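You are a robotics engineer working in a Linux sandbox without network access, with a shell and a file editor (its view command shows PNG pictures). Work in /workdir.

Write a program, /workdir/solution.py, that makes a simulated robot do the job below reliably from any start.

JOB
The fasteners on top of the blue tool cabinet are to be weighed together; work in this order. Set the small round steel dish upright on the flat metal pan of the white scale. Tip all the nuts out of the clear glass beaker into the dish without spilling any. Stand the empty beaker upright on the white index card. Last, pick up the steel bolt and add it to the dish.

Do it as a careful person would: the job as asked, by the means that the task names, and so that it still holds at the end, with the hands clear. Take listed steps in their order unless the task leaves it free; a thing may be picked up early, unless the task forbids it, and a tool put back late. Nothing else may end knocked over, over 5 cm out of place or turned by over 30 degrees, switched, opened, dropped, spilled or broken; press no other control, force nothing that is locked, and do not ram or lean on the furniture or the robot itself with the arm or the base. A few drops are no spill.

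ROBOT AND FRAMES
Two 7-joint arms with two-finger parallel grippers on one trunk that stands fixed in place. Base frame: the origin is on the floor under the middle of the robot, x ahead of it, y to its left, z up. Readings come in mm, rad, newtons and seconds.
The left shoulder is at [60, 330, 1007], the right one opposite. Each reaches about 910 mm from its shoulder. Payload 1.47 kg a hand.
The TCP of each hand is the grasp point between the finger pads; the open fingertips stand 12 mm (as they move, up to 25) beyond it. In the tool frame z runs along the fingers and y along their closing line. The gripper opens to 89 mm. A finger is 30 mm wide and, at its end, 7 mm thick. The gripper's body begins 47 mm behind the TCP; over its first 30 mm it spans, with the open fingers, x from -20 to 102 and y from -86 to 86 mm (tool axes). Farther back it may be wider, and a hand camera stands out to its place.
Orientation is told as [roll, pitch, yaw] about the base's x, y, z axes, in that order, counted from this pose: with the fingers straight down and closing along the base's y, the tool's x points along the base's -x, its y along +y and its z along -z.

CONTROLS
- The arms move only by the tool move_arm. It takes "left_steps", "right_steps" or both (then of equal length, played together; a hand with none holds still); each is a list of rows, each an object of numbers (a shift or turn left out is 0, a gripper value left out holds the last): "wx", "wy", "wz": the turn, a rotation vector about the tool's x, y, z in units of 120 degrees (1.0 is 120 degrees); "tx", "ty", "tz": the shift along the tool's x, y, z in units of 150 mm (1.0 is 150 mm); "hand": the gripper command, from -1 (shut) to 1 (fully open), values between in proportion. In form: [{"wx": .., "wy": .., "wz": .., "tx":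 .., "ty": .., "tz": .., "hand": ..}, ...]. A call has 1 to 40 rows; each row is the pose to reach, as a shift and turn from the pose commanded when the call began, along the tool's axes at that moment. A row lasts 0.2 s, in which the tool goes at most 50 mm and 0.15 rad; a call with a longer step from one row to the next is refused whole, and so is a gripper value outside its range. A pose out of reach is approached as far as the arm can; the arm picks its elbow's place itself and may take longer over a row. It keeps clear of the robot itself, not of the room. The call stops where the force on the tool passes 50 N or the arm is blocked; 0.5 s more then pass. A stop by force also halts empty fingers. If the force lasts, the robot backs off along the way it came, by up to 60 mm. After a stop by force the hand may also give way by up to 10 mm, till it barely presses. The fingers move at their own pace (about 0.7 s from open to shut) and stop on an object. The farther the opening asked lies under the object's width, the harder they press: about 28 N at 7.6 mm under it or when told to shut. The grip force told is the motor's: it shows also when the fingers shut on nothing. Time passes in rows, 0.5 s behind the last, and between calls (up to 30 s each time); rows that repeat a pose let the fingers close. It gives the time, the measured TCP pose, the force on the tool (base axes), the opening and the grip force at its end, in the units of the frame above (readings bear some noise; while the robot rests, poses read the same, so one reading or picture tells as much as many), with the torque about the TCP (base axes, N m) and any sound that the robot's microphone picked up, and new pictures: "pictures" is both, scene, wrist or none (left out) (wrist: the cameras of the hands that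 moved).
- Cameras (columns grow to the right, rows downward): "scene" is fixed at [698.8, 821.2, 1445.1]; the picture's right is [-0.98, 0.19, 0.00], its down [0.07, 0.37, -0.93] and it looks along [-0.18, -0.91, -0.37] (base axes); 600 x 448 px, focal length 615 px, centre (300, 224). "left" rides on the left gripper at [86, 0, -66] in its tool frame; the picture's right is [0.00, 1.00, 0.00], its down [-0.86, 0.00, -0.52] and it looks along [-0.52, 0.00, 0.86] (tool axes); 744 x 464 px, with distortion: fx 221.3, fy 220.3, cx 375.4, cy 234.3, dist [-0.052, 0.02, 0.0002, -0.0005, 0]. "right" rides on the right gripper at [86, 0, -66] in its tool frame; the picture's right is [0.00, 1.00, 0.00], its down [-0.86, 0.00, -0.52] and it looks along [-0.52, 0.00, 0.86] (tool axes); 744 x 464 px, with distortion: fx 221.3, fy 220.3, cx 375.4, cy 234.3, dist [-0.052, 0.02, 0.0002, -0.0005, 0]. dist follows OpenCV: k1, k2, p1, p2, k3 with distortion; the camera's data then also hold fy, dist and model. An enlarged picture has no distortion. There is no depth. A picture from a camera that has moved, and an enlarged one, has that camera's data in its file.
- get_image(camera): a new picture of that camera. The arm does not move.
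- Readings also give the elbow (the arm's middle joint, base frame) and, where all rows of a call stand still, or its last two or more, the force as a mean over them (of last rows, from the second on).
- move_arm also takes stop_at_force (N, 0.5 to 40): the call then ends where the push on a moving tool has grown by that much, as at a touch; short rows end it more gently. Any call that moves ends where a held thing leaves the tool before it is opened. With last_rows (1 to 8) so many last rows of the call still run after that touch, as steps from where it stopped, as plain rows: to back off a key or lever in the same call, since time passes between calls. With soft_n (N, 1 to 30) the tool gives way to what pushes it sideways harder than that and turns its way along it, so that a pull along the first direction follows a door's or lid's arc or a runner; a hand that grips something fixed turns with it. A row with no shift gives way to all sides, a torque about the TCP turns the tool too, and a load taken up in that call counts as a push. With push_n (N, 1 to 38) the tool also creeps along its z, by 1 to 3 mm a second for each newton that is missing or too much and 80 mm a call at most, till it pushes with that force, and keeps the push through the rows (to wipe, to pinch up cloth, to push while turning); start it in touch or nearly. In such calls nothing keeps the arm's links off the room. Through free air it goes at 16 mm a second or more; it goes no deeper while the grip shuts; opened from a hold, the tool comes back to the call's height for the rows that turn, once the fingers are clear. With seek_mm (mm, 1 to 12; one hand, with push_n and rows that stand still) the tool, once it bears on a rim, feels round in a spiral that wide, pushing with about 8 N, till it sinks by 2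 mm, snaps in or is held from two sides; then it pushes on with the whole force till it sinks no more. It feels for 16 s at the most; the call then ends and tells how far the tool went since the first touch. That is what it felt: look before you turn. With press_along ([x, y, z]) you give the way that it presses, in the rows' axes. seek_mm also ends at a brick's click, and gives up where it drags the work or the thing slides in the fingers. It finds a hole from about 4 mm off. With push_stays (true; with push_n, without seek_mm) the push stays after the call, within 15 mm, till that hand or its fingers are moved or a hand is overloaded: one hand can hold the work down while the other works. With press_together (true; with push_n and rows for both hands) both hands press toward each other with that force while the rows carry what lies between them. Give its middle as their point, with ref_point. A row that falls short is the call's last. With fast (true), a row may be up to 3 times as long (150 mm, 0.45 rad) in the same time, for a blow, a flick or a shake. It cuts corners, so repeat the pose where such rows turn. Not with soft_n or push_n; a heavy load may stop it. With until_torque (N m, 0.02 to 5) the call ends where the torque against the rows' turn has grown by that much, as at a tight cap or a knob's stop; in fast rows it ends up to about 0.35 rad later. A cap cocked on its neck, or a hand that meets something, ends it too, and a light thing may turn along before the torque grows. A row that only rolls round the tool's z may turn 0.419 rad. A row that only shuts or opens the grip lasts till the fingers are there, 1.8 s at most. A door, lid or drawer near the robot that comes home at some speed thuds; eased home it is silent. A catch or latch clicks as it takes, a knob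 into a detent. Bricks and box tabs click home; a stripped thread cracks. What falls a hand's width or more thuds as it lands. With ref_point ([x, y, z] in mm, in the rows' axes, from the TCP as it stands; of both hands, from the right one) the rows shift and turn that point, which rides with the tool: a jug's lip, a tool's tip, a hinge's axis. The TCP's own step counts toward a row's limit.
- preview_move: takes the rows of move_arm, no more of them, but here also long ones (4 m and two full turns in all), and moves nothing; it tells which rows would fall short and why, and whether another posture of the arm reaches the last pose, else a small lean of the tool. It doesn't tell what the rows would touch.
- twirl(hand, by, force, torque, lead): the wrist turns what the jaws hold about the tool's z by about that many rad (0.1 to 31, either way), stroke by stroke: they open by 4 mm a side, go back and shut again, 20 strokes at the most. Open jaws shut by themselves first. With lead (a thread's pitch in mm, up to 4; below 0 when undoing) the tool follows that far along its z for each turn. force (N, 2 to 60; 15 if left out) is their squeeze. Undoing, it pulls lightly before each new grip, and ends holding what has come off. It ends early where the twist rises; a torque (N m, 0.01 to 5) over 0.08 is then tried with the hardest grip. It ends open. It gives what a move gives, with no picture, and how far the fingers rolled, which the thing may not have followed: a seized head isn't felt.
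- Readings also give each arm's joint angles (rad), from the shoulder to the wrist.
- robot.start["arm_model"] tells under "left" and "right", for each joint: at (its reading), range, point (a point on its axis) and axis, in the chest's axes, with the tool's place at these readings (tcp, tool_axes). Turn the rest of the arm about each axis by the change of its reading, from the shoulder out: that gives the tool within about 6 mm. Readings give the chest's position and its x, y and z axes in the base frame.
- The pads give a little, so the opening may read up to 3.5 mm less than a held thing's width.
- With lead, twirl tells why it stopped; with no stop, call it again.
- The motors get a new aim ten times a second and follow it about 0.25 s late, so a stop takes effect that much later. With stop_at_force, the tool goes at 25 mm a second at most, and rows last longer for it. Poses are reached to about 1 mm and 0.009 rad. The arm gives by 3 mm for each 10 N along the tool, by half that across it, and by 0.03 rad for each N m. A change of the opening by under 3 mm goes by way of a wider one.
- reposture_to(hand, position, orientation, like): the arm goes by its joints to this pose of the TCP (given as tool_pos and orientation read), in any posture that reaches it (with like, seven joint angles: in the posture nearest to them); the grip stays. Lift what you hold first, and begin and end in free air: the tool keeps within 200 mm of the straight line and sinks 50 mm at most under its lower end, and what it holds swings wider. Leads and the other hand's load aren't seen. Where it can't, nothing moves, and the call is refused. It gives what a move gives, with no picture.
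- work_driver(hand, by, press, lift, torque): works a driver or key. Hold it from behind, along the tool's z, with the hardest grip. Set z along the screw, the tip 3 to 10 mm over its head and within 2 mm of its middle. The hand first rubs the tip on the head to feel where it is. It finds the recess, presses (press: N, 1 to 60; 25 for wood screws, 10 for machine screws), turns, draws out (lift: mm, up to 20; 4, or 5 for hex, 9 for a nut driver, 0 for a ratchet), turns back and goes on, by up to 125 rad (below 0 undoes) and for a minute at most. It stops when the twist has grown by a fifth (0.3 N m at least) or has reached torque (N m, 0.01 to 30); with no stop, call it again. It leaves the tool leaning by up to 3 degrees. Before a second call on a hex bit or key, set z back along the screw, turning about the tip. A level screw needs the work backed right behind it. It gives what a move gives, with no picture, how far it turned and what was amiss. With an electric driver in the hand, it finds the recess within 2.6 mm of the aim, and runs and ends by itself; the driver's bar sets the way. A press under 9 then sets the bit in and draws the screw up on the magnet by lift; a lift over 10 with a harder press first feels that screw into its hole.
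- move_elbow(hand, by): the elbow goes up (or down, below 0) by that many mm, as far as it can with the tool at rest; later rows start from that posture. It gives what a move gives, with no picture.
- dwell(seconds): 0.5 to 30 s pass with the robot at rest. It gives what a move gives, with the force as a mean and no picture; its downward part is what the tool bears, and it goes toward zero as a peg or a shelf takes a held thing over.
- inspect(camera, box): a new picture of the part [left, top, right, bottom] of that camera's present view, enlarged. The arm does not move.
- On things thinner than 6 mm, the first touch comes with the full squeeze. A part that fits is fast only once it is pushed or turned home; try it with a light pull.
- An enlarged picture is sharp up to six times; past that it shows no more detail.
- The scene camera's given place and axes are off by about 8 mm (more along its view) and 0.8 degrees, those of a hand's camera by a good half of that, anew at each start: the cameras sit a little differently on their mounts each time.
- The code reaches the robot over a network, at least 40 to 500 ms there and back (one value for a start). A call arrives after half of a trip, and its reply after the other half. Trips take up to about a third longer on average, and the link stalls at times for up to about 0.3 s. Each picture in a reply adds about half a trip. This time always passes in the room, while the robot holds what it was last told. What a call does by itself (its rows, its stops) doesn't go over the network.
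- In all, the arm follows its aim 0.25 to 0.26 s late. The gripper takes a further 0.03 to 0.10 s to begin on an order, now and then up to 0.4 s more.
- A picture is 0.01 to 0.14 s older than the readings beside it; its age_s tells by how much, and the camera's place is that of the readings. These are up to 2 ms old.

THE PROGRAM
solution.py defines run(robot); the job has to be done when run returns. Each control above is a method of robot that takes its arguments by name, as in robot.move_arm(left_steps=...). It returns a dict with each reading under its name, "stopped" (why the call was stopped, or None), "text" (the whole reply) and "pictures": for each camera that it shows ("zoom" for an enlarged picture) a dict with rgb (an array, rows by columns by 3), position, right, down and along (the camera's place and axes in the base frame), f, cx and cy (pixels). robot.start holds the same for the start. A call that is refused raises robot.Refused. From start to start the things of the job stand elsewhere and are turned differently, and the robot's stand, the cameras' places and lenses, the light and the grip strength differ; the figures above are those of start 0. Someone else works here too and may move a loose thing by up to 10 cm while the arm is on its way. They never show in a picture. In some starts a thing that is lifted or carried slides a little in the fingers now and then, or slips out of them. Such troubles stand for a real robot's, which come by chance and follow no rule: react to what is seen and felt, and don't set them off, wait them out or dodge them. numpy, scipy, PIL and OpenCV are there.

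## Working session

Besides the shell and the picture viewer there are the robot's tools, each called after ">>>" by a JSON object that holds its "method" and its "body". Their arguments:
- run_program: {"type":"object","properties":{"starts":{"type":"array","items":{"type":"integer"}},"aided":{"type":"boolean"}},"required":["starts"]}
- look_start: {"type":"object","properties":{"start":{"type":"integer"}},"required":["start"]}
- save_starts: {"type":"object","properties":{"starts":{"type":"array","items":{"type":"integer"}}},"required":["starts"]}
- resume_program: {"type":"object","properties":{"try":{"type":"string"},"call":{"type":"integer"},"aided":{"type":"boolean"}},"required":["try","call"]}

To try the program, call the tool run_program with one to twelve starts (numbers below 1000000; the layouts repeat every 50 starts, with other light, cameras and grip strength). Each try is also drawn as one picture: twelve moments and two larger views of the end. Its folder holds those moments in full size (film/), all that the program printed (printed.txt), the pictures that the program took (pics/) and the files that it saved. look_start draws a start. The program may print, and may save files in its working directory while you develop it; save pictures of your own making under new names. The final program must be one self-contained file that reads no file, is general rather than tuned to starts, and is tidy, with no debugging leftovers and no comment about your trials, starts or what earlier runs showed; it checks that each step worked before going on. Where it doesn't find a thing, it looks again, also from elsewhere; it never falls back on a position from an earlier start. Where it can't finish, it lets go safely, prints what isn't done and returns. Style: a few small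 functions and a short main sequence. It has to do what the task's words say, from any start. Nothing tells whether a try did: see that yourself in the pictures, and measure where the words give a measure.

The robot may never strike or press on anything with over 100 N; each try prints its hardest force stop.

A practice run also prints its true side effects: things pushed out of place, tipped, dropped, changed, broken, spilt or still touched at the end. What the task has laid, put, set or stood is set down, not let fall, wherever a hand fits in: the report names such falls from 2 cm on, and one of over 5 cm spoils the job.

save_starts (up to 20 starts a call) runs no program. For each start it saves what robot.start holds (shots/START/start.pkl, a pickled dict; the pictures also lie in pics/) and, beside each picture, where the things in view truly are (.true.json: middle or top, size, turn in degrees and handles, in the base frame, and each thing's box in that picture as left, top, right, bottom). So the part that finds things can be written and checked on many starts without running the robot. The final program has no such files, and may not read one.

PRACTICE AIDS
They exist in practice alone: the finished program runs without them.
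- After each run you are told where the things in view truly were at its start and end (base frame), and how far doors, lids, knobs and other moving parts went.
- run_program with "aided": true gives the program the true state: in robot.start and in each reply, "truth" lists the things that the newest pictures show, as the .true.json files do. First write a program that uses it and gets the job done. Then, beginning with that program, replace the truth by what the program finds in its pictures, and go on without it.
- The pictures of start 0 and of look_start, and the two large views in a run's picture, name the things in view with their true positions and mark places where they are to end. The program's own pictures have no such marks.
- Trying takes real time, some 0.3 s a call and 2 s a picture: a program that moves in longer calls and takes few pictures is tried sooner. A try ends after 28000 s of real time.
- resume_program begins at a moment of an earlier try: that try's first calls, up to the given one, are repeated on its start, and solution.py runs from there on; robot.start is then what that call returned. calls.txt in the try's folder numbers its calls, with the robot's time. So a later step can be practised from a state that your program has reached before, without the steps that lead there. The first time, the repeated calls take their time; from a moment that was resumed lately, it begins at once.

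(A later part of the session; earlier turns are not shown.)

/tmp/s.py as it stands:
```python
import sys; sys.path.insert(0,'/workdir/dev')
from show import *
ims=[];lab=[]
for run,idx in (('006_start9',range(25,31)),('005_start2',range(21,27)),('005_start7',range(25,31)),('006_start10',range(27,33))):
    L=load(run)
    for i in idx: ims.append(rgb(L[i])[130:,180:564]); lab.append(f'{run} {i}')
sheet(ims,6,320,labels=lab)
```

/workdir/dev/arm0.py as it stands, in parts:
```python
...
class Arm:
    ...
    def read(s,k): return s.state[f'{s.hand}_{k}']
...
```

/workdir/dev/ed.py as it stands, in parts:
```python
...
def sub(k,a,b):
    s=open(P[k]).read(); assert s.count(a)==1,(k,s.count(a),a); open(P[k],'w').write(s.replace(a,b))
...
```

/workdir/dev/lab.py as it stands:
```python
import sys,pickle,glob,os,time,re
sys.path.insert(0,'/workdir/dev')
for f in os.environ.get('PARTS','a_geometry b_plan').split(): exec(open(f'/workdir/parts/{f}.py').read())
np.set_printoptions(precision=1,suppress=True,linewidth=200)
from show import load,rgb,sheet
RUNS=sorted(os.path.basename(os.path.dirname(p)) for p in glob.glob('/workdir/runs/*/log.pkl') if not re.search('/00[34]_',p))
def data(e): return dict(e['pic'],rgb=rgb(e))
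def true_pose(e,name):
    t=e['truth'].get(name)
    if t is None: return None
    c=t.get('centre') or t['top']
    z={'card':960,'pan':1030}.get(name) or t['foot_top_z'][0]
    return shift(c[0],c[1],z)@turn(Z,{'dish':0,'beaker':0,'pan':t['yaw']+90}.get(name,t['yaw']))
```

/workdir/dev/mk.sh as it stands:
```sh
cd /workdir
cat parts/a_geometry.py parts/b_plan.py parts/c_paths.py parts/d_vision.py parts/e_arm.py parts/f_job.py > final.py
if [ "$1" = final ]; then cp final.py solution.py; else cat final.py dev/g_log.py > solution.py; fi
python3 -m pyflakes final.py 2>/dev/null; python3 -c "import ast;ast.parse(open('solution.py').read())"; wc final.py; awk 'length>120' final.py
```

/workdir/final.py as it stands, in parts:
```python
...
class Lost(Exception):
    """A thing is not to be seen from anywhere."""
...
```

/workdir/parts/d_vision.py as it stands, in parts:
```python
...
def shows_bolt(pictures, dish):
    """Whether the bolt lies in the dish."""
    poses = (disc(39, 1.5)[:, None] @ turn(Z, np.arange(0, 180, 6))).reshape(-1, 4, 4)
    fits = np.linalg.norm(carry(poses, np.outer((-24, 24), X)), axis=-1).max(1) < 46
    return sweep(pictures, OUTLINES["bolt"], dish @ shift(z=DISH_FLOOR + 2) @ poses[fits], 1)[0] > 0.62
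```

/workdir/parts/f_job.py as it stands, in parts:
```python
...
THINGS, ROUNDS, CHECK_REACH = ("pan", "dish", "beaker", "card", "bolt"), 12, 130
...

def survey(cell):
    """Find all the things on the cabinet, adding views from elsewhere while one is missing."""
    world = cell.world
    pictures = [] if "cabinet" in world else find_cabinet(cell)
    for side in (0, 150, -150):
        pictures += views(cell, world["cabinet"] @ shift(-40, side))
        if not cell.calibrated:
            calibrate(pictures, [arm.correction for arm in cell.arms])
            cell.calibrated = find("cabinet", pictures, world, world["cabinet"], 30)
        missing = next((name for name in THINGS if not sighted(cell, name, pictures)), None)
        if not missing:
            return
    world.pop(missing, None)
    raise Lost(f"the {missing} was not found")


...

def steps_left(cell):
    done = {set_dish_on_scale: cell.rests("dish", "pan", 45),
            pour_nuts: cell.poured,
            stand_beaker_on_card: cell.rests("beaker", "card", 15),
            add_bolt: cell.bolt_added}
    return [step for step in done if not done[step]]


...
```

```bash
cd /workdir && cat dev/ed.py dev/g_log.py dev/tr.sh && sed -i 's/poses\[fits\], 1)\[0\] > 0.62/poses[fits], 1)[0] > 0.68/' parts/d_vision.py && sh dev/mk.sh && ls runs
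```

```text
P={k[0]:'/workdir/parts/%s.py'%k for k in ('a_geometry','b_plan','c_paths','d_vision','e_arm','f_job')}
P['g']='/workdir/dev/g_log.py'
def sub(k,a,b):
    s=open(P[k]).read(); assert s.count(a)==1,(k,s.count(a),a); open(P[k],'w').write(s.replace(a,b))
def cut(k,a,b,new):
    s=open(P[k]).read(); i=s.index(a); j=s.index(b,i) if b else len(s); open(P[k],'w').write(s[:i]+new+s[j:])

# ======== development only ========
import pickle
np.set_printoptions(precision=1,suppress=True,linewidth=220)
LOG=[]; TRUTH={}
import builtins
_TR=open('trace.txt','w')
def _t(*a): builtins.print(*a,file=_TR,flush=True)
def print(*a): builtins.print(*a); _t('>>>',*a)
NAMES={'steel parts dish':'dish','lab beaker':'beaker','card':'card','bolt':'bolt','bench scale pan':'pan'}
def _truth(r):
    nuts=[]
    for t in r.get('truth') or []:
        n=NAMES.get(t['name'])
        if t['name']=='nut': nuts.append([int(v) for v in t['centre']])
        if n:
            c=t.get('centre') or t['top']; o=TRUTH.get(n)
            if o and (np.linalg.norm(np.subtract(c,o.get('centre') or o['top']))>2.5 or abs(t.get('tilt',0)-o.get('tilt',0))>2): _t('      ~',n,[int(v) for v in c],'yaw',t['yaw'],'tilt',t.get('tilt'))
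            TRUTH[n]=t
    if nuts and nuts!=TRUTH.get('nuts'):
        TRUTH['nuts']=nuts
        if r.get('pictures'): _t('      ~ nuts',nuts)
class _Spy:
    def __init__(s,robot): s._r=robot; s.start=robot.start; s.Refused=robot.Refused; s.n=0; s.last=dict(robot.start); _truth(robot.start)
    def __getattr__(s,k):
        f=getattr(s._r,k)
        def g(**kw):
            import sys
            fr=sys._getframe(1); names=[]
            while fr and fr.f_code.co_name!='run': names.append(fr.f_code.co_name); fr=fr.f_back
            tag='/'.join(n for n in names[::-1] if n not in('call','work_round','<listcomp>','<genexpr>','move','look'))
            s.n+=1
            try: r=f(**kw)
            except s.Refused as ex:
                _t(f'#{s.n} {tag} REFUSED {ex}',{a:b for a,b in kw.items() if 'steps' not in a}); builtins.print('refused',tag); s.n-=1; raise
            s.last.update(r)
            h=kw.get('hand') or kw.get('camera') or ('left' if 'left_steps' in kw else 'right')
            if k in('inspect','get_image'):
                p=list(r['pictures'].values())[0]
                pose=shift(*s.last[h+'_tool_pos']) if h!='scene' else np.eye(4)
                if h!='scene': pose[:3,:3]=Rotation.from_euler('xyz',s.last[h+'_orientation']).as_matrix(); pose=pose@FINGERS_DOWN
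                _truth(r)
                LOG.append(dict(call=s.n,tag=tag,cam=h,pic=p,tool=pose,w=s.last.get(h+'_gripper_width'),truth=dict(TRUTH),clock=s.last['clock']))
                _t(f"#{s.n} pic{len(LOG)-1} {tag} {h} f={p['f']:.0f}")
            else:
                extra=[l for l in r['text'].split('\n') if not l.startswith(('left_','right_','chest','clock','left joints','right joints','stopped in row'))]
                st=r['stopped'] and ('TOUCH' if 'as much as was asked' in r['stopped'] else 'STOPPED '+r['stopped'])
                _t(f"#{s.n} {r.get('clock')} {tag} {h[0]} {r.get(h+'_tool_pos')} F {r.get(h+'_contact_force')} w {r.get(h+'_gripper_width')} q {np.round(r.get(h+'_joint angles',[]),1).tolist()} {st or ''} {extra or ''}")
                if st and st!='TOUCH' and 'left the tool' not in st or extra and not st: builtins.print(s.n,tag,st,extra)
                _truth(r)
            return r
        return g
_find=find
def find(name,pictures,world,near,reach):
    import time; t0=time.time(); msg=''; ok=False; w0=dict(world)
    seek,least=SEEKERS[name]
    score,pose=seek(pictures,world,near,reach); ok=score>least
    msg+=f' {score:.2f} {pose[:3,3].round(0).tolist()} yaw {heading(pose[:3,0]):.0f}'
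    if ok: world[name]=pose
    t=TRUTH.get(name); err=''
    if t: err=' err %.0f'%np.hypot(*(pose[:2,3]-(t.get('centre') or t['top'])[:2]))
    LOG[-1].setdefault('finds',[]).append(dict(name=name,n=len(pictures),world=w0,near=near,reach=reach,score=score,pose=pose,ok=ok,corr=pictures[-1].correction.copy()))
    _t(f'      find {name} n={len(pictures)}{msg}{err} {"" if ok else "NOT FOUND"} t={time.time()-t0:.1f}')
    return ok
_settle=settle
def settle(*a,**k):
    global _LAST
    _LAST=_settle(*a,**k); return _LAST
_see=see_hold
def see_hold(picture,name,tool,hold):
    h=_see(picture,name,tool,hold); d=h@np.linalg.inv(hold); P=tool@np.linalg.inv(h)
    LOG[-1]['hold']=(name,hold,h,_LAST[0],picture.correction.copy())
    _t(f'      hold {name} {_LAST[0]:.2f} change {gap(hold,h)[0].round(0).tolist()} {np.degrees(gap(hold,h)[1]).round(0).tolist()} foot {P[:3,3].round(0).tolist()} tilt {np.degrees(np.arccos(min(P[2,2],1))):.0f}')
    return h
_sweep=sweep
def sweep(*a):
    global _SW
    _SW=_sweep(*a); return _SW
_sn,_sb=shows_nut,shows_bolt
def shows_nut(*a):
    r=_sn(*a); _t(f'      nut {_SW[0]:.2f}'); return r
def shows_bolt(*a):
    r=_sb(*a); _t(f'      indish {_SW[0]:.2f} n={len(a[0])}'); return r
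_pp=plan_pick
def plan_pick(chain,joints,world,name,routes):
    p=_pp(chain,joints,world,name,routes)
    LOG[-1].setdefault('plans',[]).append(dict(name=name,world=dict(world),joints=joints,y=chain.shoulder[1]))
    _t(f'      plan {name} y={chain.shoulder[1]:.0f}',p and f'cost {p.cost:.0f} {[v.round(0).tolist() for v in p.variants.values()]}')
    return p
_run=run
def run(robot):
    try: _run(_Spy(robot))
    finally:
        for e in LOG: e['pic']=dict(e['pic'],rgb=cv2.imencode('.png',e['pic']['rgb'])[1])
        pickle.dump({k:robot.start[k] for k in ('arm_model','chest position')},open('model.pkl','wb'))
        pickle.dump(LOG,open('log.pkl','wb'))
# compact trace: sh dev/tr.sh RUN [from-call] [to-call]
awk -v a=${2:-0} -v b=${3:-9999} '/^#/{n=substr($1,2)+0} n>=a&&n<=b' runs/$1/trace.txt | grep -v "survey/views\|~ nuts\| pic[0-9]" | sed 's/ q \[[^]]*\]//; s/\.0\([],]\)/\1/g; s/ t=[0-9.]*$//; s/set_dish_on_scale/dish/; s/stand_beaker_on_card/stand/; s/^      /  /' | cut -c1-150
 1080  5986 49249 final.py
003_start1
004_start1
005_start0
005_start2
005_start7
006_start10
006_start11
006_start3
006_start4
006_start5
006_start6
006_start8
006_start9
007_start12
007_start13
007_start5
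008_start14
008_start15
008_start16
008_start17
008_start18
008_start19
008_start20
008_start21
008_start22
008_start23
```

>>> {"method": "run_program", "body": {"starts": [23,15,24,25,26,27,28,29], "aided": true}}

```text
start 23: the program ran to its end; ended at 237 s after 114 calls; force stops 0; side effects: none; picture: runs/009_start23/film.png
truly, at the start (base frame, mm): steel parts dish middle [715.0, -66.0, 981.0], turned 72.0 degrees; bench scale pan top [639.0, 190.0, 1030.0], turned -90.0 degrees; lab beaker middle [559.0, -112.0, 1007.0], turned 90.0 degrees; card top [631.0, -227.0, 962.0], turned 157.0 degrees; bolt middle [496.0, -183.0, 969.0], turned 11.0 degrees; nut dish top [715.0, -66.0, 974.0], turned 72.0 degrees; index card middle [631.0, -227.0, 961.0], turned -19.0 degrees
truly, at the end (base frame, mm): steel parts dish middle [641.0, 188.0, 1051.0], turned 70.0 degrees; bench scale pan top [639.0, 190.0, 1030.0], turned -90.0 degrees; lab beaker middle [630.0, -228.0, 1010.0], turned 73.0 degrees; nut middle [659.0, 143.0, 1048.0], turned 139.0 degrees; nut middle [631.0, 139.0, 1048.0], turned -72.0 degrees; nut middle [659.0, 174.0, 1048.0], turned -13.0 degrees; nut middle [643.0, 185.0, 1048.0], turned 46.0 degrees; card top [631.0, -227.0, 962.0], turned 157.0 degrees; bolt middle [642.0, 192.0, 1059.0], turned 55.0 degrees; nut dish top [641.0, 188.0, 1044.0], turned 70.0 degrees; insulating tape middle [298.0, -540.0, 869.0], turned -90.0 degrees; tester power switch middle [526.0, -555.0, 910.0], turned to -30.0 degrees (shut -30.0, open 30.0); marker pen middle [268.0, -750.0, 869.0], turned -82.0 degrees; tester mode dial middle [526.0, -647.0, 910.0], turned to -66.0 degrees (shut -66.0, open 66.0); cell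 tester plug middle [586.0, -445.0, 916.0], turned -90.0 degrees
truly, parts that move: tester power switch turns from -30 (shut) to 30 (open) degrees: -30 at the start, -30 to -30 on the way, -30 at the end; tester mode dial turns from -66 (shut) to 66 (open) degrees: -66 at the start, -66 to -66 on the way, -66 at the end; scale power key slides from 0 (shut) to 2 (open) mm: -0 at the start, -0 to -0 on the way, -0 at the end; scale tare key slides from 0 (shut) to 2 (open) mm: -0 at the start, -0 to -0 on the way, -0 at the end; top tool cabinet drawer slides from 0 (shut) to 375 (open) mm: 0 at the start, 0 to 0 on the way, 0 at the end; first aid cabinet door turns from 0 (shut) to 105 (open) degrees: 0 at the start, 0 to 0 on the way, 0 at the end; second tool cabinet drawer slides from 0 (shut) to 375 (open) mm: 0 at the start, 0 to 0 on the way, 0 at the end; third tool cabinet drawer slides from 0 (shut) to 375 (open) mm: 0 at the start, 0 to 0 on the way, 0 at the end

start 15: the program ran to its end; ended at 281 s after 114 calls; force stops 0; side effects: none; picture: runs/009_start15/film.png
truly, at the start (base frame, mm): steel parts dish middle [762.0, -160.0, 981.0], turned 179.0 degrees; bench scale pan top [674.0, 190.0, 1030.0], turned -90.0 degrees; lab beaker middle [594.0, -112.0, 1007.0], turned 90.0 degrees; card top [583.0, -217.0, 962.0], turned -168.0 degrees; bolt middle [493.0, 87.0, 969.0], turned -46.0 degrees; nut dish top [762.0, -160.0, 974.0], turned 179.0 degrees; index card middle [583.0, -217.0, 961.0], turned 16.0 degrees
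truly, at the end (base frame, mm): steel parts dish middle [672.0, 191.0, 1051.0], turned -165.0 degrees; bench scale pan top [674.0, 190.0, 1030.0], turned -90.0 degrees; lab beaker middle [580.0, -217.0, 1010.0], turned 67.0 degrees; nut middle [688.0, 170.0, 1048.0], turned -68.0 degrees; nut middle [633.0, 207.0, 1048.0], turned 158.0 degrees; nut middle [710.0, 201.0, 1052.0], turned -41.0 degrees; nut middle [693.0, 212.0, 1052.0], turned 52.0 degrees; card top [583.0, -217.0, 962.0], turned -168.0 degrees; bolt middle [678.0, 191.0, 1053.0], turned -26.0 degrees; nut dish top [672.0, 191.0, 1044.0], turned -165.0 degrees; insulating tape middle [298.0, -540.0, 869.0], turned -90.0 degrees; tester power switch middle [526.0, -555.0, 910.0], turned to -30.0 degrees (shut -30.0, open 30.0); marker pen middle [268.0, -750.0, 869.0], turned -82.0 degrees; tester mode dial middle [526.0, -647.0, 910.0], turned to -66.0 degrees (shut -66.0, open 66.0); cell tester plug middle [586.0, -445.0, 916.0], turned -90.0 degrees
truly, parts that move: tester power switch turns from -30 (shut) to 30 (open) degrees: -30 at the start, -30 to -30 on the way, -30 at the end; tester mode dial turns from -66 (shut) to 66 (open) degrees: -66 at the start, -66 to -66 on the way, -66 at the end; scale power key slides from 0 (shut) to 2 (open) mm: -0 at the start, -0 to -0 on the way, -0 at the end; scale tare key slides from 0 (shut) to 2 (open) mm: -0 at the start, -0 to -0 on the way, -0 at the end; top tool cabinet drawer slides from 0 (shut) to 375 (open) mm: 0 at the start, 0 to 0 on the way, 0 at the end; first aid cabinet door turns from 0 (shut) to 105 (open) degrees: 0 at the start, 0 to 0 on the way, 0 at the end; second tool cabinet drawer slides from 0 (shut) to 375 (open) mm: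 0 at the start, 0 to 0 on the way, 0 at the end; third tool cabinet drawer slides from 0 (shut) to 375 (open) mm: 0 at the start, 0 to 0 on the way, 0 at the end

start 24: the program ran to its end; ended at 253 s after 114 calls; force stops 0; side effects: none; picture: runs/009_start24/film.png
truly, at the start (base frame, mm): steel parts dish middle [748.0, -166.0, 981.0], turned 48.0 degrees; bench scale pan top [621.0, 140.0, 1030.0], turned -90.0 degrees; lab beaker middle [541.0, -162.0, 1007.0], turned 90.0 degrees; card top [619.0, -324.0, 962.0], turned 176.0 degrees; bolt middle [438.0, 149.0, 969.0], turned 136.0 degrees; nut dish top [748.0, -166.0, 974.0], turned 48.0 degrees
truly, at the end (base frame, mm): steel parts dish middle [621.0, 138.0, 1051.0], turned 86.0 degrees; bench scale pan top [621.0, 140.0, 1030.0], turned -90.0 degrees; lab beaker middle [621.0, -324.0, 1010.0], turned 103.0 degrees; nut middle [594.0, 160.0, 1048.0], turned -167.0 degrees; nut middle [609.0, 126.0, 1048.0], turned -1.0 degrees; nut middle [628.0, 165.0, 1048.0], turned 71.0 degrees; nut middle [634.0, 149.0, 1048.0], turned -102.0 degrees; card top [619.0, -324.0, 962.0], turned 176.0 degrees; bolt middle [623.0, 137.0, 1053.0], turned 123.0 degrees; nut dish top [621.0, 138.0, 1044.0], turned 86.0 degrees; insulating tape middle [248.0, -590.0, 869.0], turned -90.0 degrees; tester power switch middle [476.0, -605.0, 910.0], turned to -30.0 degrees (shut -30.0, open 30.0); cell tester plug middle [536.0, -495.0, 916.0], turned -90.0 degrees; tester mode dial middle [476.0, -697.0, 910.0], turned to -66.0 degrees (shut -66.0, open 66.0); marker pen middle [218.0, -800.0, 869.0], turned -82.0 degrees
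truly, parts that move: tester power switch turns from -30 (shut) to 30 (open) degrees: -30 at the start, -30 to -30 on the way, -30 at the end; tester mode dial turns from -66 (shut) to 66 (open) degrees: -66 at the start, -66 to -66 on the way, -66 at the end; scale power key slides from 0 (shut) to 2 (open) mm: -0 at the start, -0 to -0 on the way, -0 at the end; scale tare key slides from 0 (shut) to 2 (open) mm: -0 at the start, -0 to -0 on the way, -0 at the end; top tool cabinet drawer slides from 0 (shut) to 375 (open) mm: 0 at the start, 0 to 0 on the way, 0 at the end; first aid cabinet door turns from 0 (shut) to 105 (open) degrees: 0 at the start, 0 to 0 on the way, 0 at the end; second tool cabinet drawer slides from 0 (shut) to 375 (open) mm: 0 at the start, 0 to 0 on the way, 0 at the end; third tool cabinet drawer slides from 0 (shut) to 375 (open) mm: 0 at the start, 0 to 0 on the way, 0 at the end

start 25: the program ran to its end; ended at 284 s after 114 calls; force stops 0; side effects: none; picture: runs/009_start25/film.png
truly, at the start (base frame, mm): steel parts dish middle [790.0, -147.0, 981.0], turned 12.0 degrees; bench scale pan top [707.0, 190.0, 1030.0], turned -90.0 degrees; lab beaker middle [627.0, -112.0, 1007.0], turned 90.0 degrees; card top [572.0, -228.0, 962.0], turned -170.0 degrees; bolt middle [519.0, 195.0, 969.0], turned 117.0 degrees; nut dish top [790.0, -147.0, 974.0], turned 12.0 degrees; index card middle [572.0, -228.0, 961.0], turned 14.0 degrees
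truly, at the end (base frame, mm): steel parts dish middle [701.0, 189.0, 1051.0], turned 12.0 degrees; bench scale pan top [707.0, 190.0, 1030.0], turned -90.0 degrees; lab beaker middle [572.0, -228.0, 1010.0], turned 91.0 degrees; nut middle [739.0, 190.0, 1052.0], turned -25.0 degrees; nut middle [730.0, 159.0, 1048.0], turned -38.0 degrees; nut middle [664.0, 153.0, 1048.0], turned -60.0 degrees; nut middle [673.0, 193.0, 1048.0], turned -158.0 degrees; card top [572.0, -228.0, 962.0], turned -170.0 degrees; bolt middle [694.0, 193.0, 1053.0], turned 141.0 degrees; nut dish top [701.0, 189.0, 1044.0], turned 12.0 degrees; insulating tape middle [298.0, -540.0, 869.0], turned -90.0 degrees; tester power switch middle [526.0, -555.0, 910.0], turned to -30.0 degrees (shut -30.0, open 30.0); marker pen middle [268.0, -750.0, 869.0], turned -82.0 degrees; tester mode dial middle [527.0, -647.0, 910.0], turned to -66.0 degrees (shut -66.0, open 66.0); cell tester plug middle [586.0, -445.0, 916.0], turned -90.0 degrees
truly, parts that move: tester power switch turns from -30 (shut) to 30 (open) degrees: -30 at the start, -30 to -30 on the way, -30 at the end; tester mode dial turns from -66 (shut) to 66 (open) degrees: -66 at the start, -66 to -66 on the way, -66 at the end; top tool cabinet drawer slides from 0 (shut) to 375 (open) mm: 0 at the start, 0 to 0 on the way, 0 at the end; scale power key slides from 0 (shut) to 2 (open) mm: -0 at the start, -0 to -0 on the way, -0 at the end; scale tare key slides from 0 (shut) to 2 (open) mm: -0 at the start, -0 to -0 on the way, -0 at the end; first aid cabinet door turns from 0 (shut) to 105 (open) degrees: 0 at the start, 0 to 0 on the way, 0 at the end; second tool cabinet drawer slides from 0 (shut) to 375 (open) mm: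 0 at the start, 0 to 0 on the way, 0 at the end; third tool cabinet drawer slides from 0 (shut) to 375 (open) mm: 0 at the start, 0 to 0 on the way, 0 at the end

start 26: the program ran to its end; ended at 330 s after 157 calls; force stops 0; side effects: none; picture: runs/009_start26/film.png
truly, at the start (base frame, mm): steel parts dish middle [810.0, -23.0, 981.0], turned 167.0 degrees; bench scale pan top [653.0, 240.0, 1030.0], turned -90.0 degrees; lab beaker middle [573.0, -62.0, 1007.0], turned 90.0 degrees; card top [648.0, -191.0, 962.0], turned -16.0 degrees; bolt middle [642.0, -64.0, 969.0], turned 99.0 degrees; nut dish top [810.0, -23.0, 974.0], turned 167.0 degrees; index card middle [648.0, -191.0, 961.0], turned 168.0 degrees
truly, at the end (base frame, mm): steel parts dish middle [647.0, 239.0, 1051.0], turned -146.0 degrees; bench scale pan top [653.0, 240.0, 1030.0], turned -90.0 degrees; lab beaker middle [645.0, -190.0, 1010.0], turned 68.0 degrees; nut middle [671.0, 201.0, 1048.0], turned 173.0 degrees; nut middle [635.0, 240.0, 1052.0], turned 80.0 degrees; nut middle [623.0, 193.0, 1048.0], turned -29.0 degrees; nut middle [667.0, 247.0, 1052.0], turned 165.0 degrees; card top [648.0, -191.0, 962.0], turned -16.0 degrees; bolt middle [651.0, 244.0, 1051.0], turned 124.0 degrees; nut dish top [647.0, 239.0, 1044.0], turned -146.0 degrees; insulating tape middle [298.0, -490.0, 869.0], turned -90.0 degrees; marker pen middle [268.0, -700.0, 869.0], turned -82.0 degrees; tester power switch middle [526.0, -505.0, 910.0], turned to -30.0 degrees (shut -30.0, open 30.0); tester mode dial middle [526.0, -597.0, 910.0], turned to -66.0 degrees (shut -66.0, open 66.0); tester start button middle [531.0, -675.0, 910.0], slid to -0.0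 (shut 0.0, open 4.0)
truly, parts that move: tester power switch turns from -30 (shut) to 30 (open) degrees: -30 at the start, -30 to -30 on the way, -30 at the end; tester mode dial turns from -66 (shut) to 66 (open) degrees: -66 at the start, -66 to -66 on the way, -66 at the end; tester start button slides from 0 (shut) to 4 (open) mm: -0 at the start, -0 to -0 on the way, -0 at the end; scale power key slides from 0 (shut) to 2 (open) mm: -0 at the start, -0 to -0 on the way, -0 at the end; scale tare key slides from 0 (shut) to 2 (open) mm: -0 at the start, -0 to -0 on the way, -0 at the end; top tool cabinet drawer slides from 0 (shut) to 375 (open) mm: 0 at the start, 0 to 0 on the way, 0 at the end; first aid cabinet door turns from 0 (shut) to 105 (open) degrees: 0 at the start, 0 to 0 on the way, 0 at the end; second tool cabinet drawer slides from 0 (shut) to 375 (open) mm: 0 at the start, 0 to 0 on the way, 0 at the end
Looking again: the dish is no longer where it was

start 27: the program ran to its end; ended at 305 s after 146 calls; force stops 0; side effects: none; picture: runs/009_start27/film.png
truly, at the start (base frame, mm): steel parts dish middle [795.0, -140.0, 981.0], turned -87.0 degrees; bench scale pan top [704.0, 190.0, 1030.0], turned -90.0 degrees; lab beaker middle [624.0, -112.0, 1007.0], turned 90.0 degrees; card top [599.0, -206.0, 962.0], turned 175.0 degrees; bolt middle [495.0, -4.0, 969.0], turned -32.0 degrees; nut dish top [795.0, -140.0, 974.0], turned -87.0 degrees; index card middle [599.0, -206.0, 961.0], turned -1.0 degrees
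truly, at the end (base frame, mm): steel parts dish middle [700.0, 189.0, 1051.0], turned -75.0 degrees; bench scale pan top [704.0, 190.0, 1030.0], turned -90.0 degrees; lab beaker middle [595.0, -206.0, 1010.0], turned 74.0 degrees; nut middle [689.0, 209.0, 1052.0], turned 73.0 degrees; nut middle [706.0, 183.0, 1048.0], turned -29.0 degrees; nut middle [662.0, 203.0, 1048.0], turned 104.0 degrees; nut middle [673.0, 199.0, 1053.0], turned 117.0 degrees; card top [599.0, -206.0, 962.0], turned 175.0 degrees; bolt middle [698.0, 195.0, 1050.0], turned 50.0 degrees; nut dish top [700.0, 189.0, 1044.0], turned -75.0 degrees; insulating tape middle [298.0, -540.0, 869.0], turned -90.0 degrees; tester power switch middle [526.0, -555.0, 910.0], turned to -30.0 degrees (shut -30.0, open 30.0); marker pen middle [268.0, -750.0, 869.0], turned -82.0 degrees; tester mode dial middle [526.0, -647.0, 910.0], turned to -66.0 degrees (shut -66.0, open 66.0); cell tester plug middle [586.0, -445.0, 916.0], turned -90.0 degrees
truly, parts that move: tester power switch turns from -30 (shut) to 30 (open) degrees: -30 at the start, -30 to -30 on the way, -30 at the end; tester mode dial turns from -66 (shut) to 66 (open) degrees: -66 at the start, -66 to -66 on the way, -66 at the end; scale power key slides from 0 (shut) to 2 (open) mm: -0 at the start, -0 to -0 on the way, -0 at the end; top tool cabinet drawer slides from 0 (shut) to 375 (open) mm: 0 at the start, 0 to 0 on the way, 0 at the end; scale tare key slides from 0 (shut) to 2 (open) mm: -0 at the start, -0 to -0 on the way, -0 at the end; first aid cabinet door turns from 0 (shut) to 105 (open) degrees: 0 at the start, 0 to 0 on the way, 0 at the end; second tool cabinet drawer slides from 0 (shut) to 375 (open) mm: 0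 at the start, 0 to 0 on the way, 0 at the end; third tool cabinet drawer slides from 0 (shut) to 375 (open) mm: 0 at the start, 0 to 0 on the way, 0 at the end
Looking again: the bolt is not between the fingers

start 28: the program ran to its end; ended at 259 s after 114 calls; force stops 0; side effects: none; picture: runs/009_start28/film.png
truly, at the start (base frame, mm): steel parts dish middle [776.0, -198.0, 981.0], turned 145.0 degrees; bench scale pan top [668.0, 190.0, 1030.0], turned -90.0 degrees; lab beaker middle [588.0, -112.0, 1007.0], turned 90.0 degrees; card top [552.0, -236.0, 962.0], turned -44.0 degrees; bolt middle [496.0, 13.0, 969.0], turned -177.0 degrees; nut dish top [776.0, -198.0, 974.0], turned 145.0 degrees; index card middle [552.0, -236.0, 961.0], turned 140.0 degrees
truly, at the end (base frame, mm): steel parts dish middle [664.0, 184.0, 1051.0], turned 164.0 degrees; bench scale pan top [668.0, 190.0, 1030.0], turned -90.0 degrees; lab beaker middle [548.0, -236.0, 1010.0], turned 58.0 degrees; nut middle [613.0, 171.0, 1048.0], turned -49.0 degrees; nut middle [673.0, 165.0, 1048.0], turned 69.0 degrees; nut middle [661.0, 131.0, 1048.0], turned -50.0 degrees; nut middle [627.0, 150.0, 1048.0], turned -151.0 degrees; card top [552.0, -236.0, 962.0], turned -44.0 degrees; bolt middle [663.0, 187.0, 1053.0], turned -163.0 degrees; nut dish top [664.0, 184.0, 1044.0], turned 164.0 degrees; insulating tape middle [298.0, -540.0, 869.0], turned -90.0 degrees; tester power switch middle [526.0, -555.0, 910.0], turned to -30.0 degrees (shut -30.0, open 30.0); marker pen middle [268.0, -750.0, 869.0], turned -82.0 degrees; tester mode dial middle [526.0, -647.0, 910.0], turned to -66.0 degrees (shut -66.0, open 66.0); cell tester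 plug middle [586.0, -445.0, 916.0], turned -90.0 degrees
truly, parts that move: tester power switch turns from -30 (shut) to 30 (open) degrees: -30 at the start, -30 to -30 on the way, -30 at the end; tester mode dial turns from -66 (shut) to 66 (open) degrees: -66 at the start, -66 to -66 on the way, -66 at the end; scale power key slides from 0 (shut) to 2 (open) mm: -0 at the start, -0 to -0 on the way, -0 at the end; scale tare key slides from 0 (shut) to 2 (open) mm: -0 at the start, -0 to -0 on the way, -0 at the end; top tool cabinet drawer slides from 0 (shut) to 375 (open) mm: 0 at the start, 0 to 0 on the way, 0 at the end; first aid cabinet door turns from 0 (shut) to 105 (open) degrees: 0 at the start, 0 to 0 on the way, 0 at the end; second tool cabinet drawer slides from 0 (shut) to 375 (open) mm: 0 at the start, 0 to 0 on the way, 0 at the end; third tool cabinet drawer slides from 0 (shut) to 375 (open) mm: 0 at the start, 0 to 0 on the way, 0 at the end

start 29: the program ran to its end; ended at 237 s after 114 calls; force stops 0; side effects: none; picture: runs/009_start29/film.png
truly, at the start (base frame, mm): steel parts dish middle [822.0, -94.0, 981.0], turned 82.0 degrees; bench scale pan top [706.0, 190.0, 1030.0], turned -90.0 degrees; lab beaker middle [626.0, -112.0, 1007.0], turned 90.0 degrees; card top [645.0, -239.0, 962.0], turned 178.0 degrees; bolt middle [468.0, 169.0, 969.0], turned -108.0 degrees; nut dish top [822.0, -94.0, 974.0], turned 82.0 degrees; index card middle [645.0, -239.0, 961.0], turned 2.0 degrees
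truly, at the end (base frame, mm): steel parts dish middle [706.0, 186.0, 1051.0], turned 83.0 degrees; bench scale pan top [706.0, 190.0, 1030.0], turned -90.0 degrees; lab beaker middle [645.0, -239.0, 1010.0], turned 76.0 degrees; nut middle [672.0, 176.0, 1052.0], turned -136.0 degrees; nut middle [702.0, 146.0, 1052.0], turned 65.0 degrees; nut middle [684.0, 168.0, 1048.0], turned 112.0 degrees; card top [645.0, -239.0, 962.0], turned 177.0 degrees; bolt middle [711.0, 183.0, 1053.0], turned -14.0 degrees; nut dish top [706.0, 186.0, 1044.0], turned 83.0 degrees; insulating tape middle [298.0, -540.0, 869.0], turned -90.0 degrees; tester power switch middle [526.0, -555.0, 910.0], turned to -30.0 degrees (shut -30.0, open 30.0); marker pen middle [268.0, -750.0, 869.0], turned -82.0 degrees; tester mode dial middle [527.0, -647.0, 910.0], turned to -66.0 degrees (shut -66.0, open 66.0); cell tester plug middle [586.0, -445.0, 916.0], turned -90.0 degrees
truly, parts that move: tester power switch turns from -30 (shut) to 30 (open) degrees: -30 at the start, -30 to -30 on the way, -30 at the end; tester mode dial turns from -66 (shut) to 66 (open) degrees: -66 at the start, -66 to -66 on the way, -66 at the end; top tool cabinet drawer slides from 0 (shut) to 375 (open) mm: 0 at the start, 0 to 0 on the way, 0 at the end; scale power key slides from 0 (shut) to 2 (open) mm: -0 at the start, -0 to -0 on the way, -0 at the end; scale tare key slides from 0 (shut) to 2 (open) mm: -0 at the start, -0 to -0 on the way, -0 at the end; first aid cabinet door turns from 0 (shut) to 105 (open) degrees: 0 at the start, 0 to 0 on the way, 0 at the end; second tool cabinet drawer slides from 0 (shut) to 375 (open) mm: 0 at the start, 0 to 0 on the way, 0 at the end; third tool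 cabinet drawer slides from 0 (shut) to 375 (open) mm: 0 at the start, 0 to 0 on the way, 0 at the end
```

```bash
cd /workdir && python3 dev/sum.py 009; grep "~ nuts" runs/009_start29/trace.txt | tail -5; grep -h "nut 0\|indish" runs/009_*/trace.txt | tr -s ' \n' ' '; cat runs/009_start2[679]/printed.txt
```

```text
  not found 009_start26 survey find bolt n=8 0.38 [643.0, -70.0, 960.0] yaw -79 err 6 NOT FOUND t=1.2
                      hold beaker  n= 48 min 0.66 (15) med 0.79 max 0.89
                      hold dish    n=  8 min 0.78 (24) med 0.83 max 0.89
                      indish       n=  8 min 0.75 (23) med 0.91 max 0.95
                      nut          n= 16 min 0.20 (23) med 0.24 max 0.31
add_bolt              dish         n=  8 min 0.82 (25) med 0.85 max 0.93  err med 1 max 2 (28)
add_bolt/app          bolt         n= 27 min 0.68 (23) med 0.72 max 0.80  err med 3 max 7 (25)
dish                  dish         n=  8 min 0.80 (26) med 0.84 max 0.88  err med 1 max 2 (24)
dish/app              dish         n= 34 min 0.90 (15) med 0.92 max 0.95  err med 1 max 3 (28)
pour_nuts             dish         n= 16 min 0.74 (29) med 0.79 max 0.85  err med 2 max 3 (29)
pour_nuts/app         beaker       n= 32 min 0.58 (15) med 0.65 max 0.74  err med 2 max 4 (29)
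stand                 beaker       n=  8 min 0.62 (15) med 0.65 max 0.68  err med 2 max 3 (15)
stand                 card         n= 16 min 0.83 (26) med 0.91 max 0.97  err med 1 max 4 (29)
survey                beaker       n= 19 min 0.49 (26) med 0.56 max 0.63  err med 2 max 4 (25)
survey                bolt         n= 10 min 0.40 (26) med 0.71 max 0.76  err med 2 max 6 (26)
survey                cabinet      n=  8 min 0.43 (28) med 0.47 max 0.55
survey                card         n= 19 min 0.92 (27) med 0.95 max 0.96  err med 1 max 2 (24)
survey                dish         n= 19 min 0.76 (25) med 0.79 max 0.91  err med 2 max 4 (28)
survey                pan          n= 19 min 0.68 (25) med 0.89 max 0.92  err med 2 max 6 (25)
survey/find_cabinet   cabinet      n=  8 min 0.42 (29) med 0.48 max 0.55
      ~ nuts [[751, 186, 1048], [702, 146, 1052]]
      ~ nuts [[751, 186, 1048], [672, 176, 1052], [702, 146, 1052], [684, 168, 1048]]
      ~ nuts [[672, 176, 1052], [702, 146, 1052], [684, 168, 1048]]
      ~ nuts [[751, 186, 1048], [672, 176, 1052], [702, 146, 1052], [684, 168, 1048]]
      ~ nuts [[672, 176, 1052], [702, 146, 1052], [684, 168, 1048]]
 nut 0.23 nut 0.26 indish 0.95 n=1 nut 0.25 nut 0.20 indish 0.75 n=1 nut 0.21 nut 0.23 indish 0.90 n=1 nut 0.22 nut 0.22 indish 0.91 n=1 nut 0.31 nut 0.24 indish 0.90 n=1 nut 0.24 nut 0.21 indish 0.88 n=1 nut 0.26 nut 0.26 indish 0.91 n=1 nut 0.24 nut 0.25 indish 0.94 n=1 Looking again: the dish is no longer where it was
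Looking again: the bolt is not between the fingers
```

View /workdir/runs/009_start29/film.png

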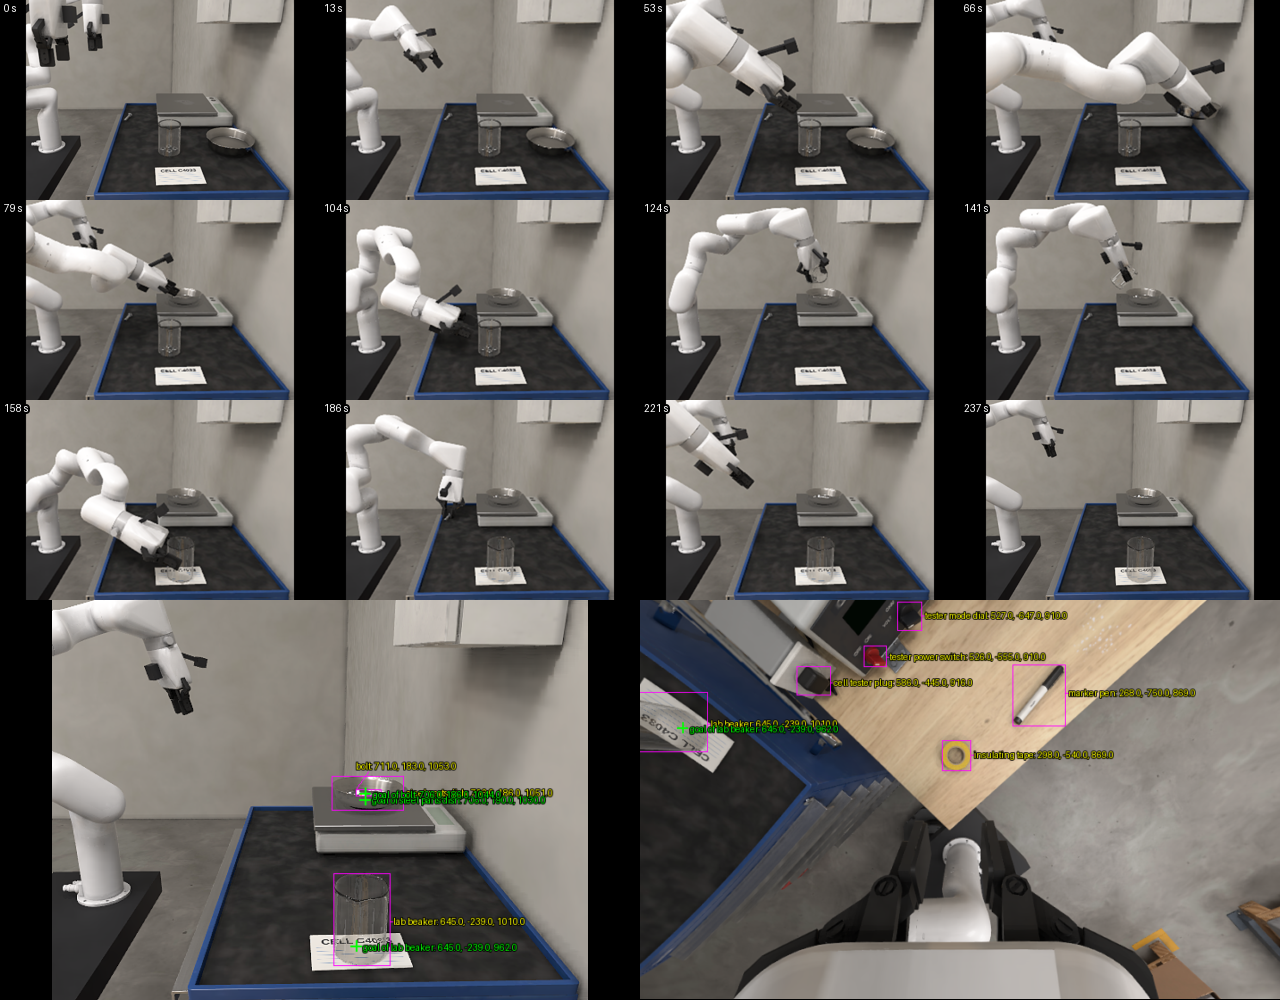

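```bash
cd /workdir && sh dev/tr.sh 009_start26 0 75 | head -90; cat dev/lab2.py
```

```text
  find cabinet n=2 0.46 [663, 67, 960] yaw -1 
  find cabinet n=10 0.48 [669, 72, 960] yaw 0 
  find pan n=10 0.89 [654, 240, 1030] yaw -0 err 1 
  find dish n=10 0.77 [811, -23, 960] yaw 0 err 1 
  find beaker n=10 0.49 [574, -60, 960] yaw 0 err 2 
  find card n=10 0.96 [649, -191, 960] yaw -12 err 1 
  find bolt n=10 0.73 [642, -66, 960] yaw -79 err 2 
  plan dish y=330 cost 19 [[157, 7]]
  plan dish y=-330 cost 14 [[-141, 0]]
#21 56.4 dish/pick_up/bring/take_posture r [537.5, -124.9, 1180] F [0.3, -0.4, -0.7] w 88.8  
#22 58.7 dish/pick_up/approach r [705.2, -51.9, 1065.4] F [-0.4, 0, 0.2] w 34.1  
  find dish n=1 0.90 [810, -22, 960] yaw 0 err 1 
#24 60.2 dish/pick_up/approach r [717.5, -31.1, 1042.4] F [-0.6, 0.5, -0.5] w 34.1  
  ~ dish [746, -22, 981] yaw 174.0 tilt 0
  find dish n=1 0.93 [747, -22, 960] yaw 0 err 1 
>>> Looking again: the dish is no longer where it was
#26 63.9 free_hands/rise r [536.2, -113.4, 1179.9] F [-0.4, 0.4, 0.5] w 34.1  
  ~ dish [710, -22, 981] yaw 175.0 tilt 0
  find pan n=8 0.91 [653, 240, 1030] yaw -0 err 0 
  find dish n=8 0.91 [712, -22, 960] yaw 0 err 2 
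  find beaker n=8 0.51 [574, -60, 960] yaw 0 err 2 
  find card n=8 0.96 [649, -191, 960] yaw -12 err 1 
  find bolt n=8 0.38 [643, -70, 960] yaw -79 err 6 NOT FOUND
  find pan n=16 0.92 [653, 240, 1030] yaw -0 err 1 
  find dish n=16 0.90 [711, -23, 960] yaw 0 err 1 
  find beaker n=16 0.53 [574, -60, 960] yaw 0 err 2 
  find card n=16 0.94 [649, -191, 960] yaw -12 err 1 
  find bolt n=16 0.40 [642, -70, 960] yaw -79 err 6 
#63 136.3 dish/pick_up/rise r [439, 24.7, 1179.4] F [-0.6, -0.5, 0.1] w 34.1  
  plan dish y=330 cost 9 [[125, 4]]
  plan dish y=-330 cost 16 [[151, 1]]
#64 145.1 dish/pick_up/bring/take_posture r [249.5, -505.5, 1207.2] F [-0.1, -0.2, -0.6] w 34.1  
#65 147.7 dish/pick_up/bring/take_posture l [521, 89, 1179.4] F [0.1, 0.1, -0.4] w 88.8  
#66 150.2 dish/pick_up/approach l [627.5, 35.8, 1088.7] F [0.6, -0.6, 0.1] w 33.6  
  find dish n=1 0.93 [710, -21, 960] yaw 0 err 1 
#68 151.8 dish/pick_up/approach l [631.2, 19.5, 1054] F [-0.9, 0.1, 0.3] w 33.6  
  find dish n=1 0.92 [710, -22, 960] yaw 0 err 0 
#70 153.9 dish/pick_up/approach l [635.4, 6.5, 1030.2] F [-0.2, -0.4, 0.4] w 33.6  
  find dish n=1 0.92 [711, -22, 960] yaw 0 err 1 
#72 155.7 dish/pick_up/approach l [637.8, -0.2, 1013.4] F [0.3, 0.1, 0.1] w 33.6  
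#73 156.9 dish/pick_up/approach l [640.4, -4.9, 1005.8] F [0.4, 0.5, 0.3] w 33.6  
  find dish n=1 0.91 [710, -22, 960] yaw 0 err 0 
#75 158.4 dish/pick_up/grip l [642.8, -2.1, 1008.8] F [1, 2.6, 2.2] w 6.5  
import os; os.environ['PARTS']='a_geometry b_plan c_paths d_vision e_arm f_job'
exec(open('/workdir/dev/lab.py').read())
RUNS=[r for r in RUNS if r>'007']
def pic(e,C): return Picture(data(e),C[e['cam']],[carry(e['tool'],h) for h in gripper_hulls(e['w'])])
def surveys(L):
    """lists of consecutive survey entries"""
    out=[];cur=[]
    for e in L:
        if e['tag'].startswith('survey/views'):
            cur.append(e)
            if e.get('finds'): out.append(cur); cur=[]
    return out
def tp(e,n):
    P=true_pose(e,n)
    if P is not None and n=='beaker': P=place_of(P@turn(Z,e['truth']['beaker']['yaw'])@shift(2))
    return P
def cvec(c): return np.r_[c[:3,3],Rotation.from_matrix(c[:3,:3]).as_rotvec(True)].round(2)
```

```bash
cd /workdir && python3 - <<'EOF'
exec(open('dev/ed.py').read())
sub('f','''    """Find all the things on the cabinet, adding views from elsewhere while one is missing."""''',
'''    """Find the things on the cabinet, adding views from elsewhere while one is missing; gives that one, if any."""''')
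sub('f','''        if not missing:
            return
    world.pop(missing, None)
    raise Lost(f"the {missing} was not found")
''','''        if not missing:
            break
    world.pop(missing, None)
    return missing
''')
sub('f','''def steps_left(cell):''','''# What each step must have been seen; a thing that only a later step needs may yet come out from behind another.
NEEDS = {set_dish_on_scale: THINGS[:3], pour_nuts: THINGS[:4], stand_beaker_on_card: THINGS[:4], add_bolt: THINGS}


def steps_left(cell):''')
sub('f','''    survey(cell)
    steps = steps_left(cell)
    for step in steps:
        step(cell)
''','''    missing = survey(cell)
    steps = steps_left(cell)
    for step in steps:
        if missing in NEEDS[step]:
            raise (Lost if step is steps[0] else Trouble)(f"the {missing} was not found")
        step(cell)
''')
sub('f','# What each step must have been seen; a thing that only a later step needs may yet come out from behind another.','# What must have been found for each step. A thing needed only later may yet come out from behind another.')
EOF
sh dev/mk.sh; grep -h "not between" -B3 runs/00[789]*/trace.txt | grep "^#" | sed 's/ q \[[^]]*\]//' | cut -c1-220 | head -30
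```

```text
 1086  6035 49599 final.py
#32 66.0 set_dish_on_scale/pick_up r [735.7, -133.6, 1130.3] F [0.2, 0.0, 1.0] w 0.0 STOPPED stopped in row 10 (right hand): the held thing left the tool; the commanded pose is now the measured one 
#63 121.0 set_dish_on_scale/pick_up r [740.7, -163.6, 1111.2] F [-0.4, 0.5, 1.1] w 0.0 STOPPED stopped in row 10 (right hand): the held thing left the tool; the commanded pose is now the measured one 
#89 197.9 add_bolt/carry_along l [592.4, 92.8, 1129.0] F [0.1, 2.0, 1.2] w 0.1 STOPPED stopped in row 9 (left hand): the held thing left the tool; the commanded pose is now the measured one ['heard: thud']
```

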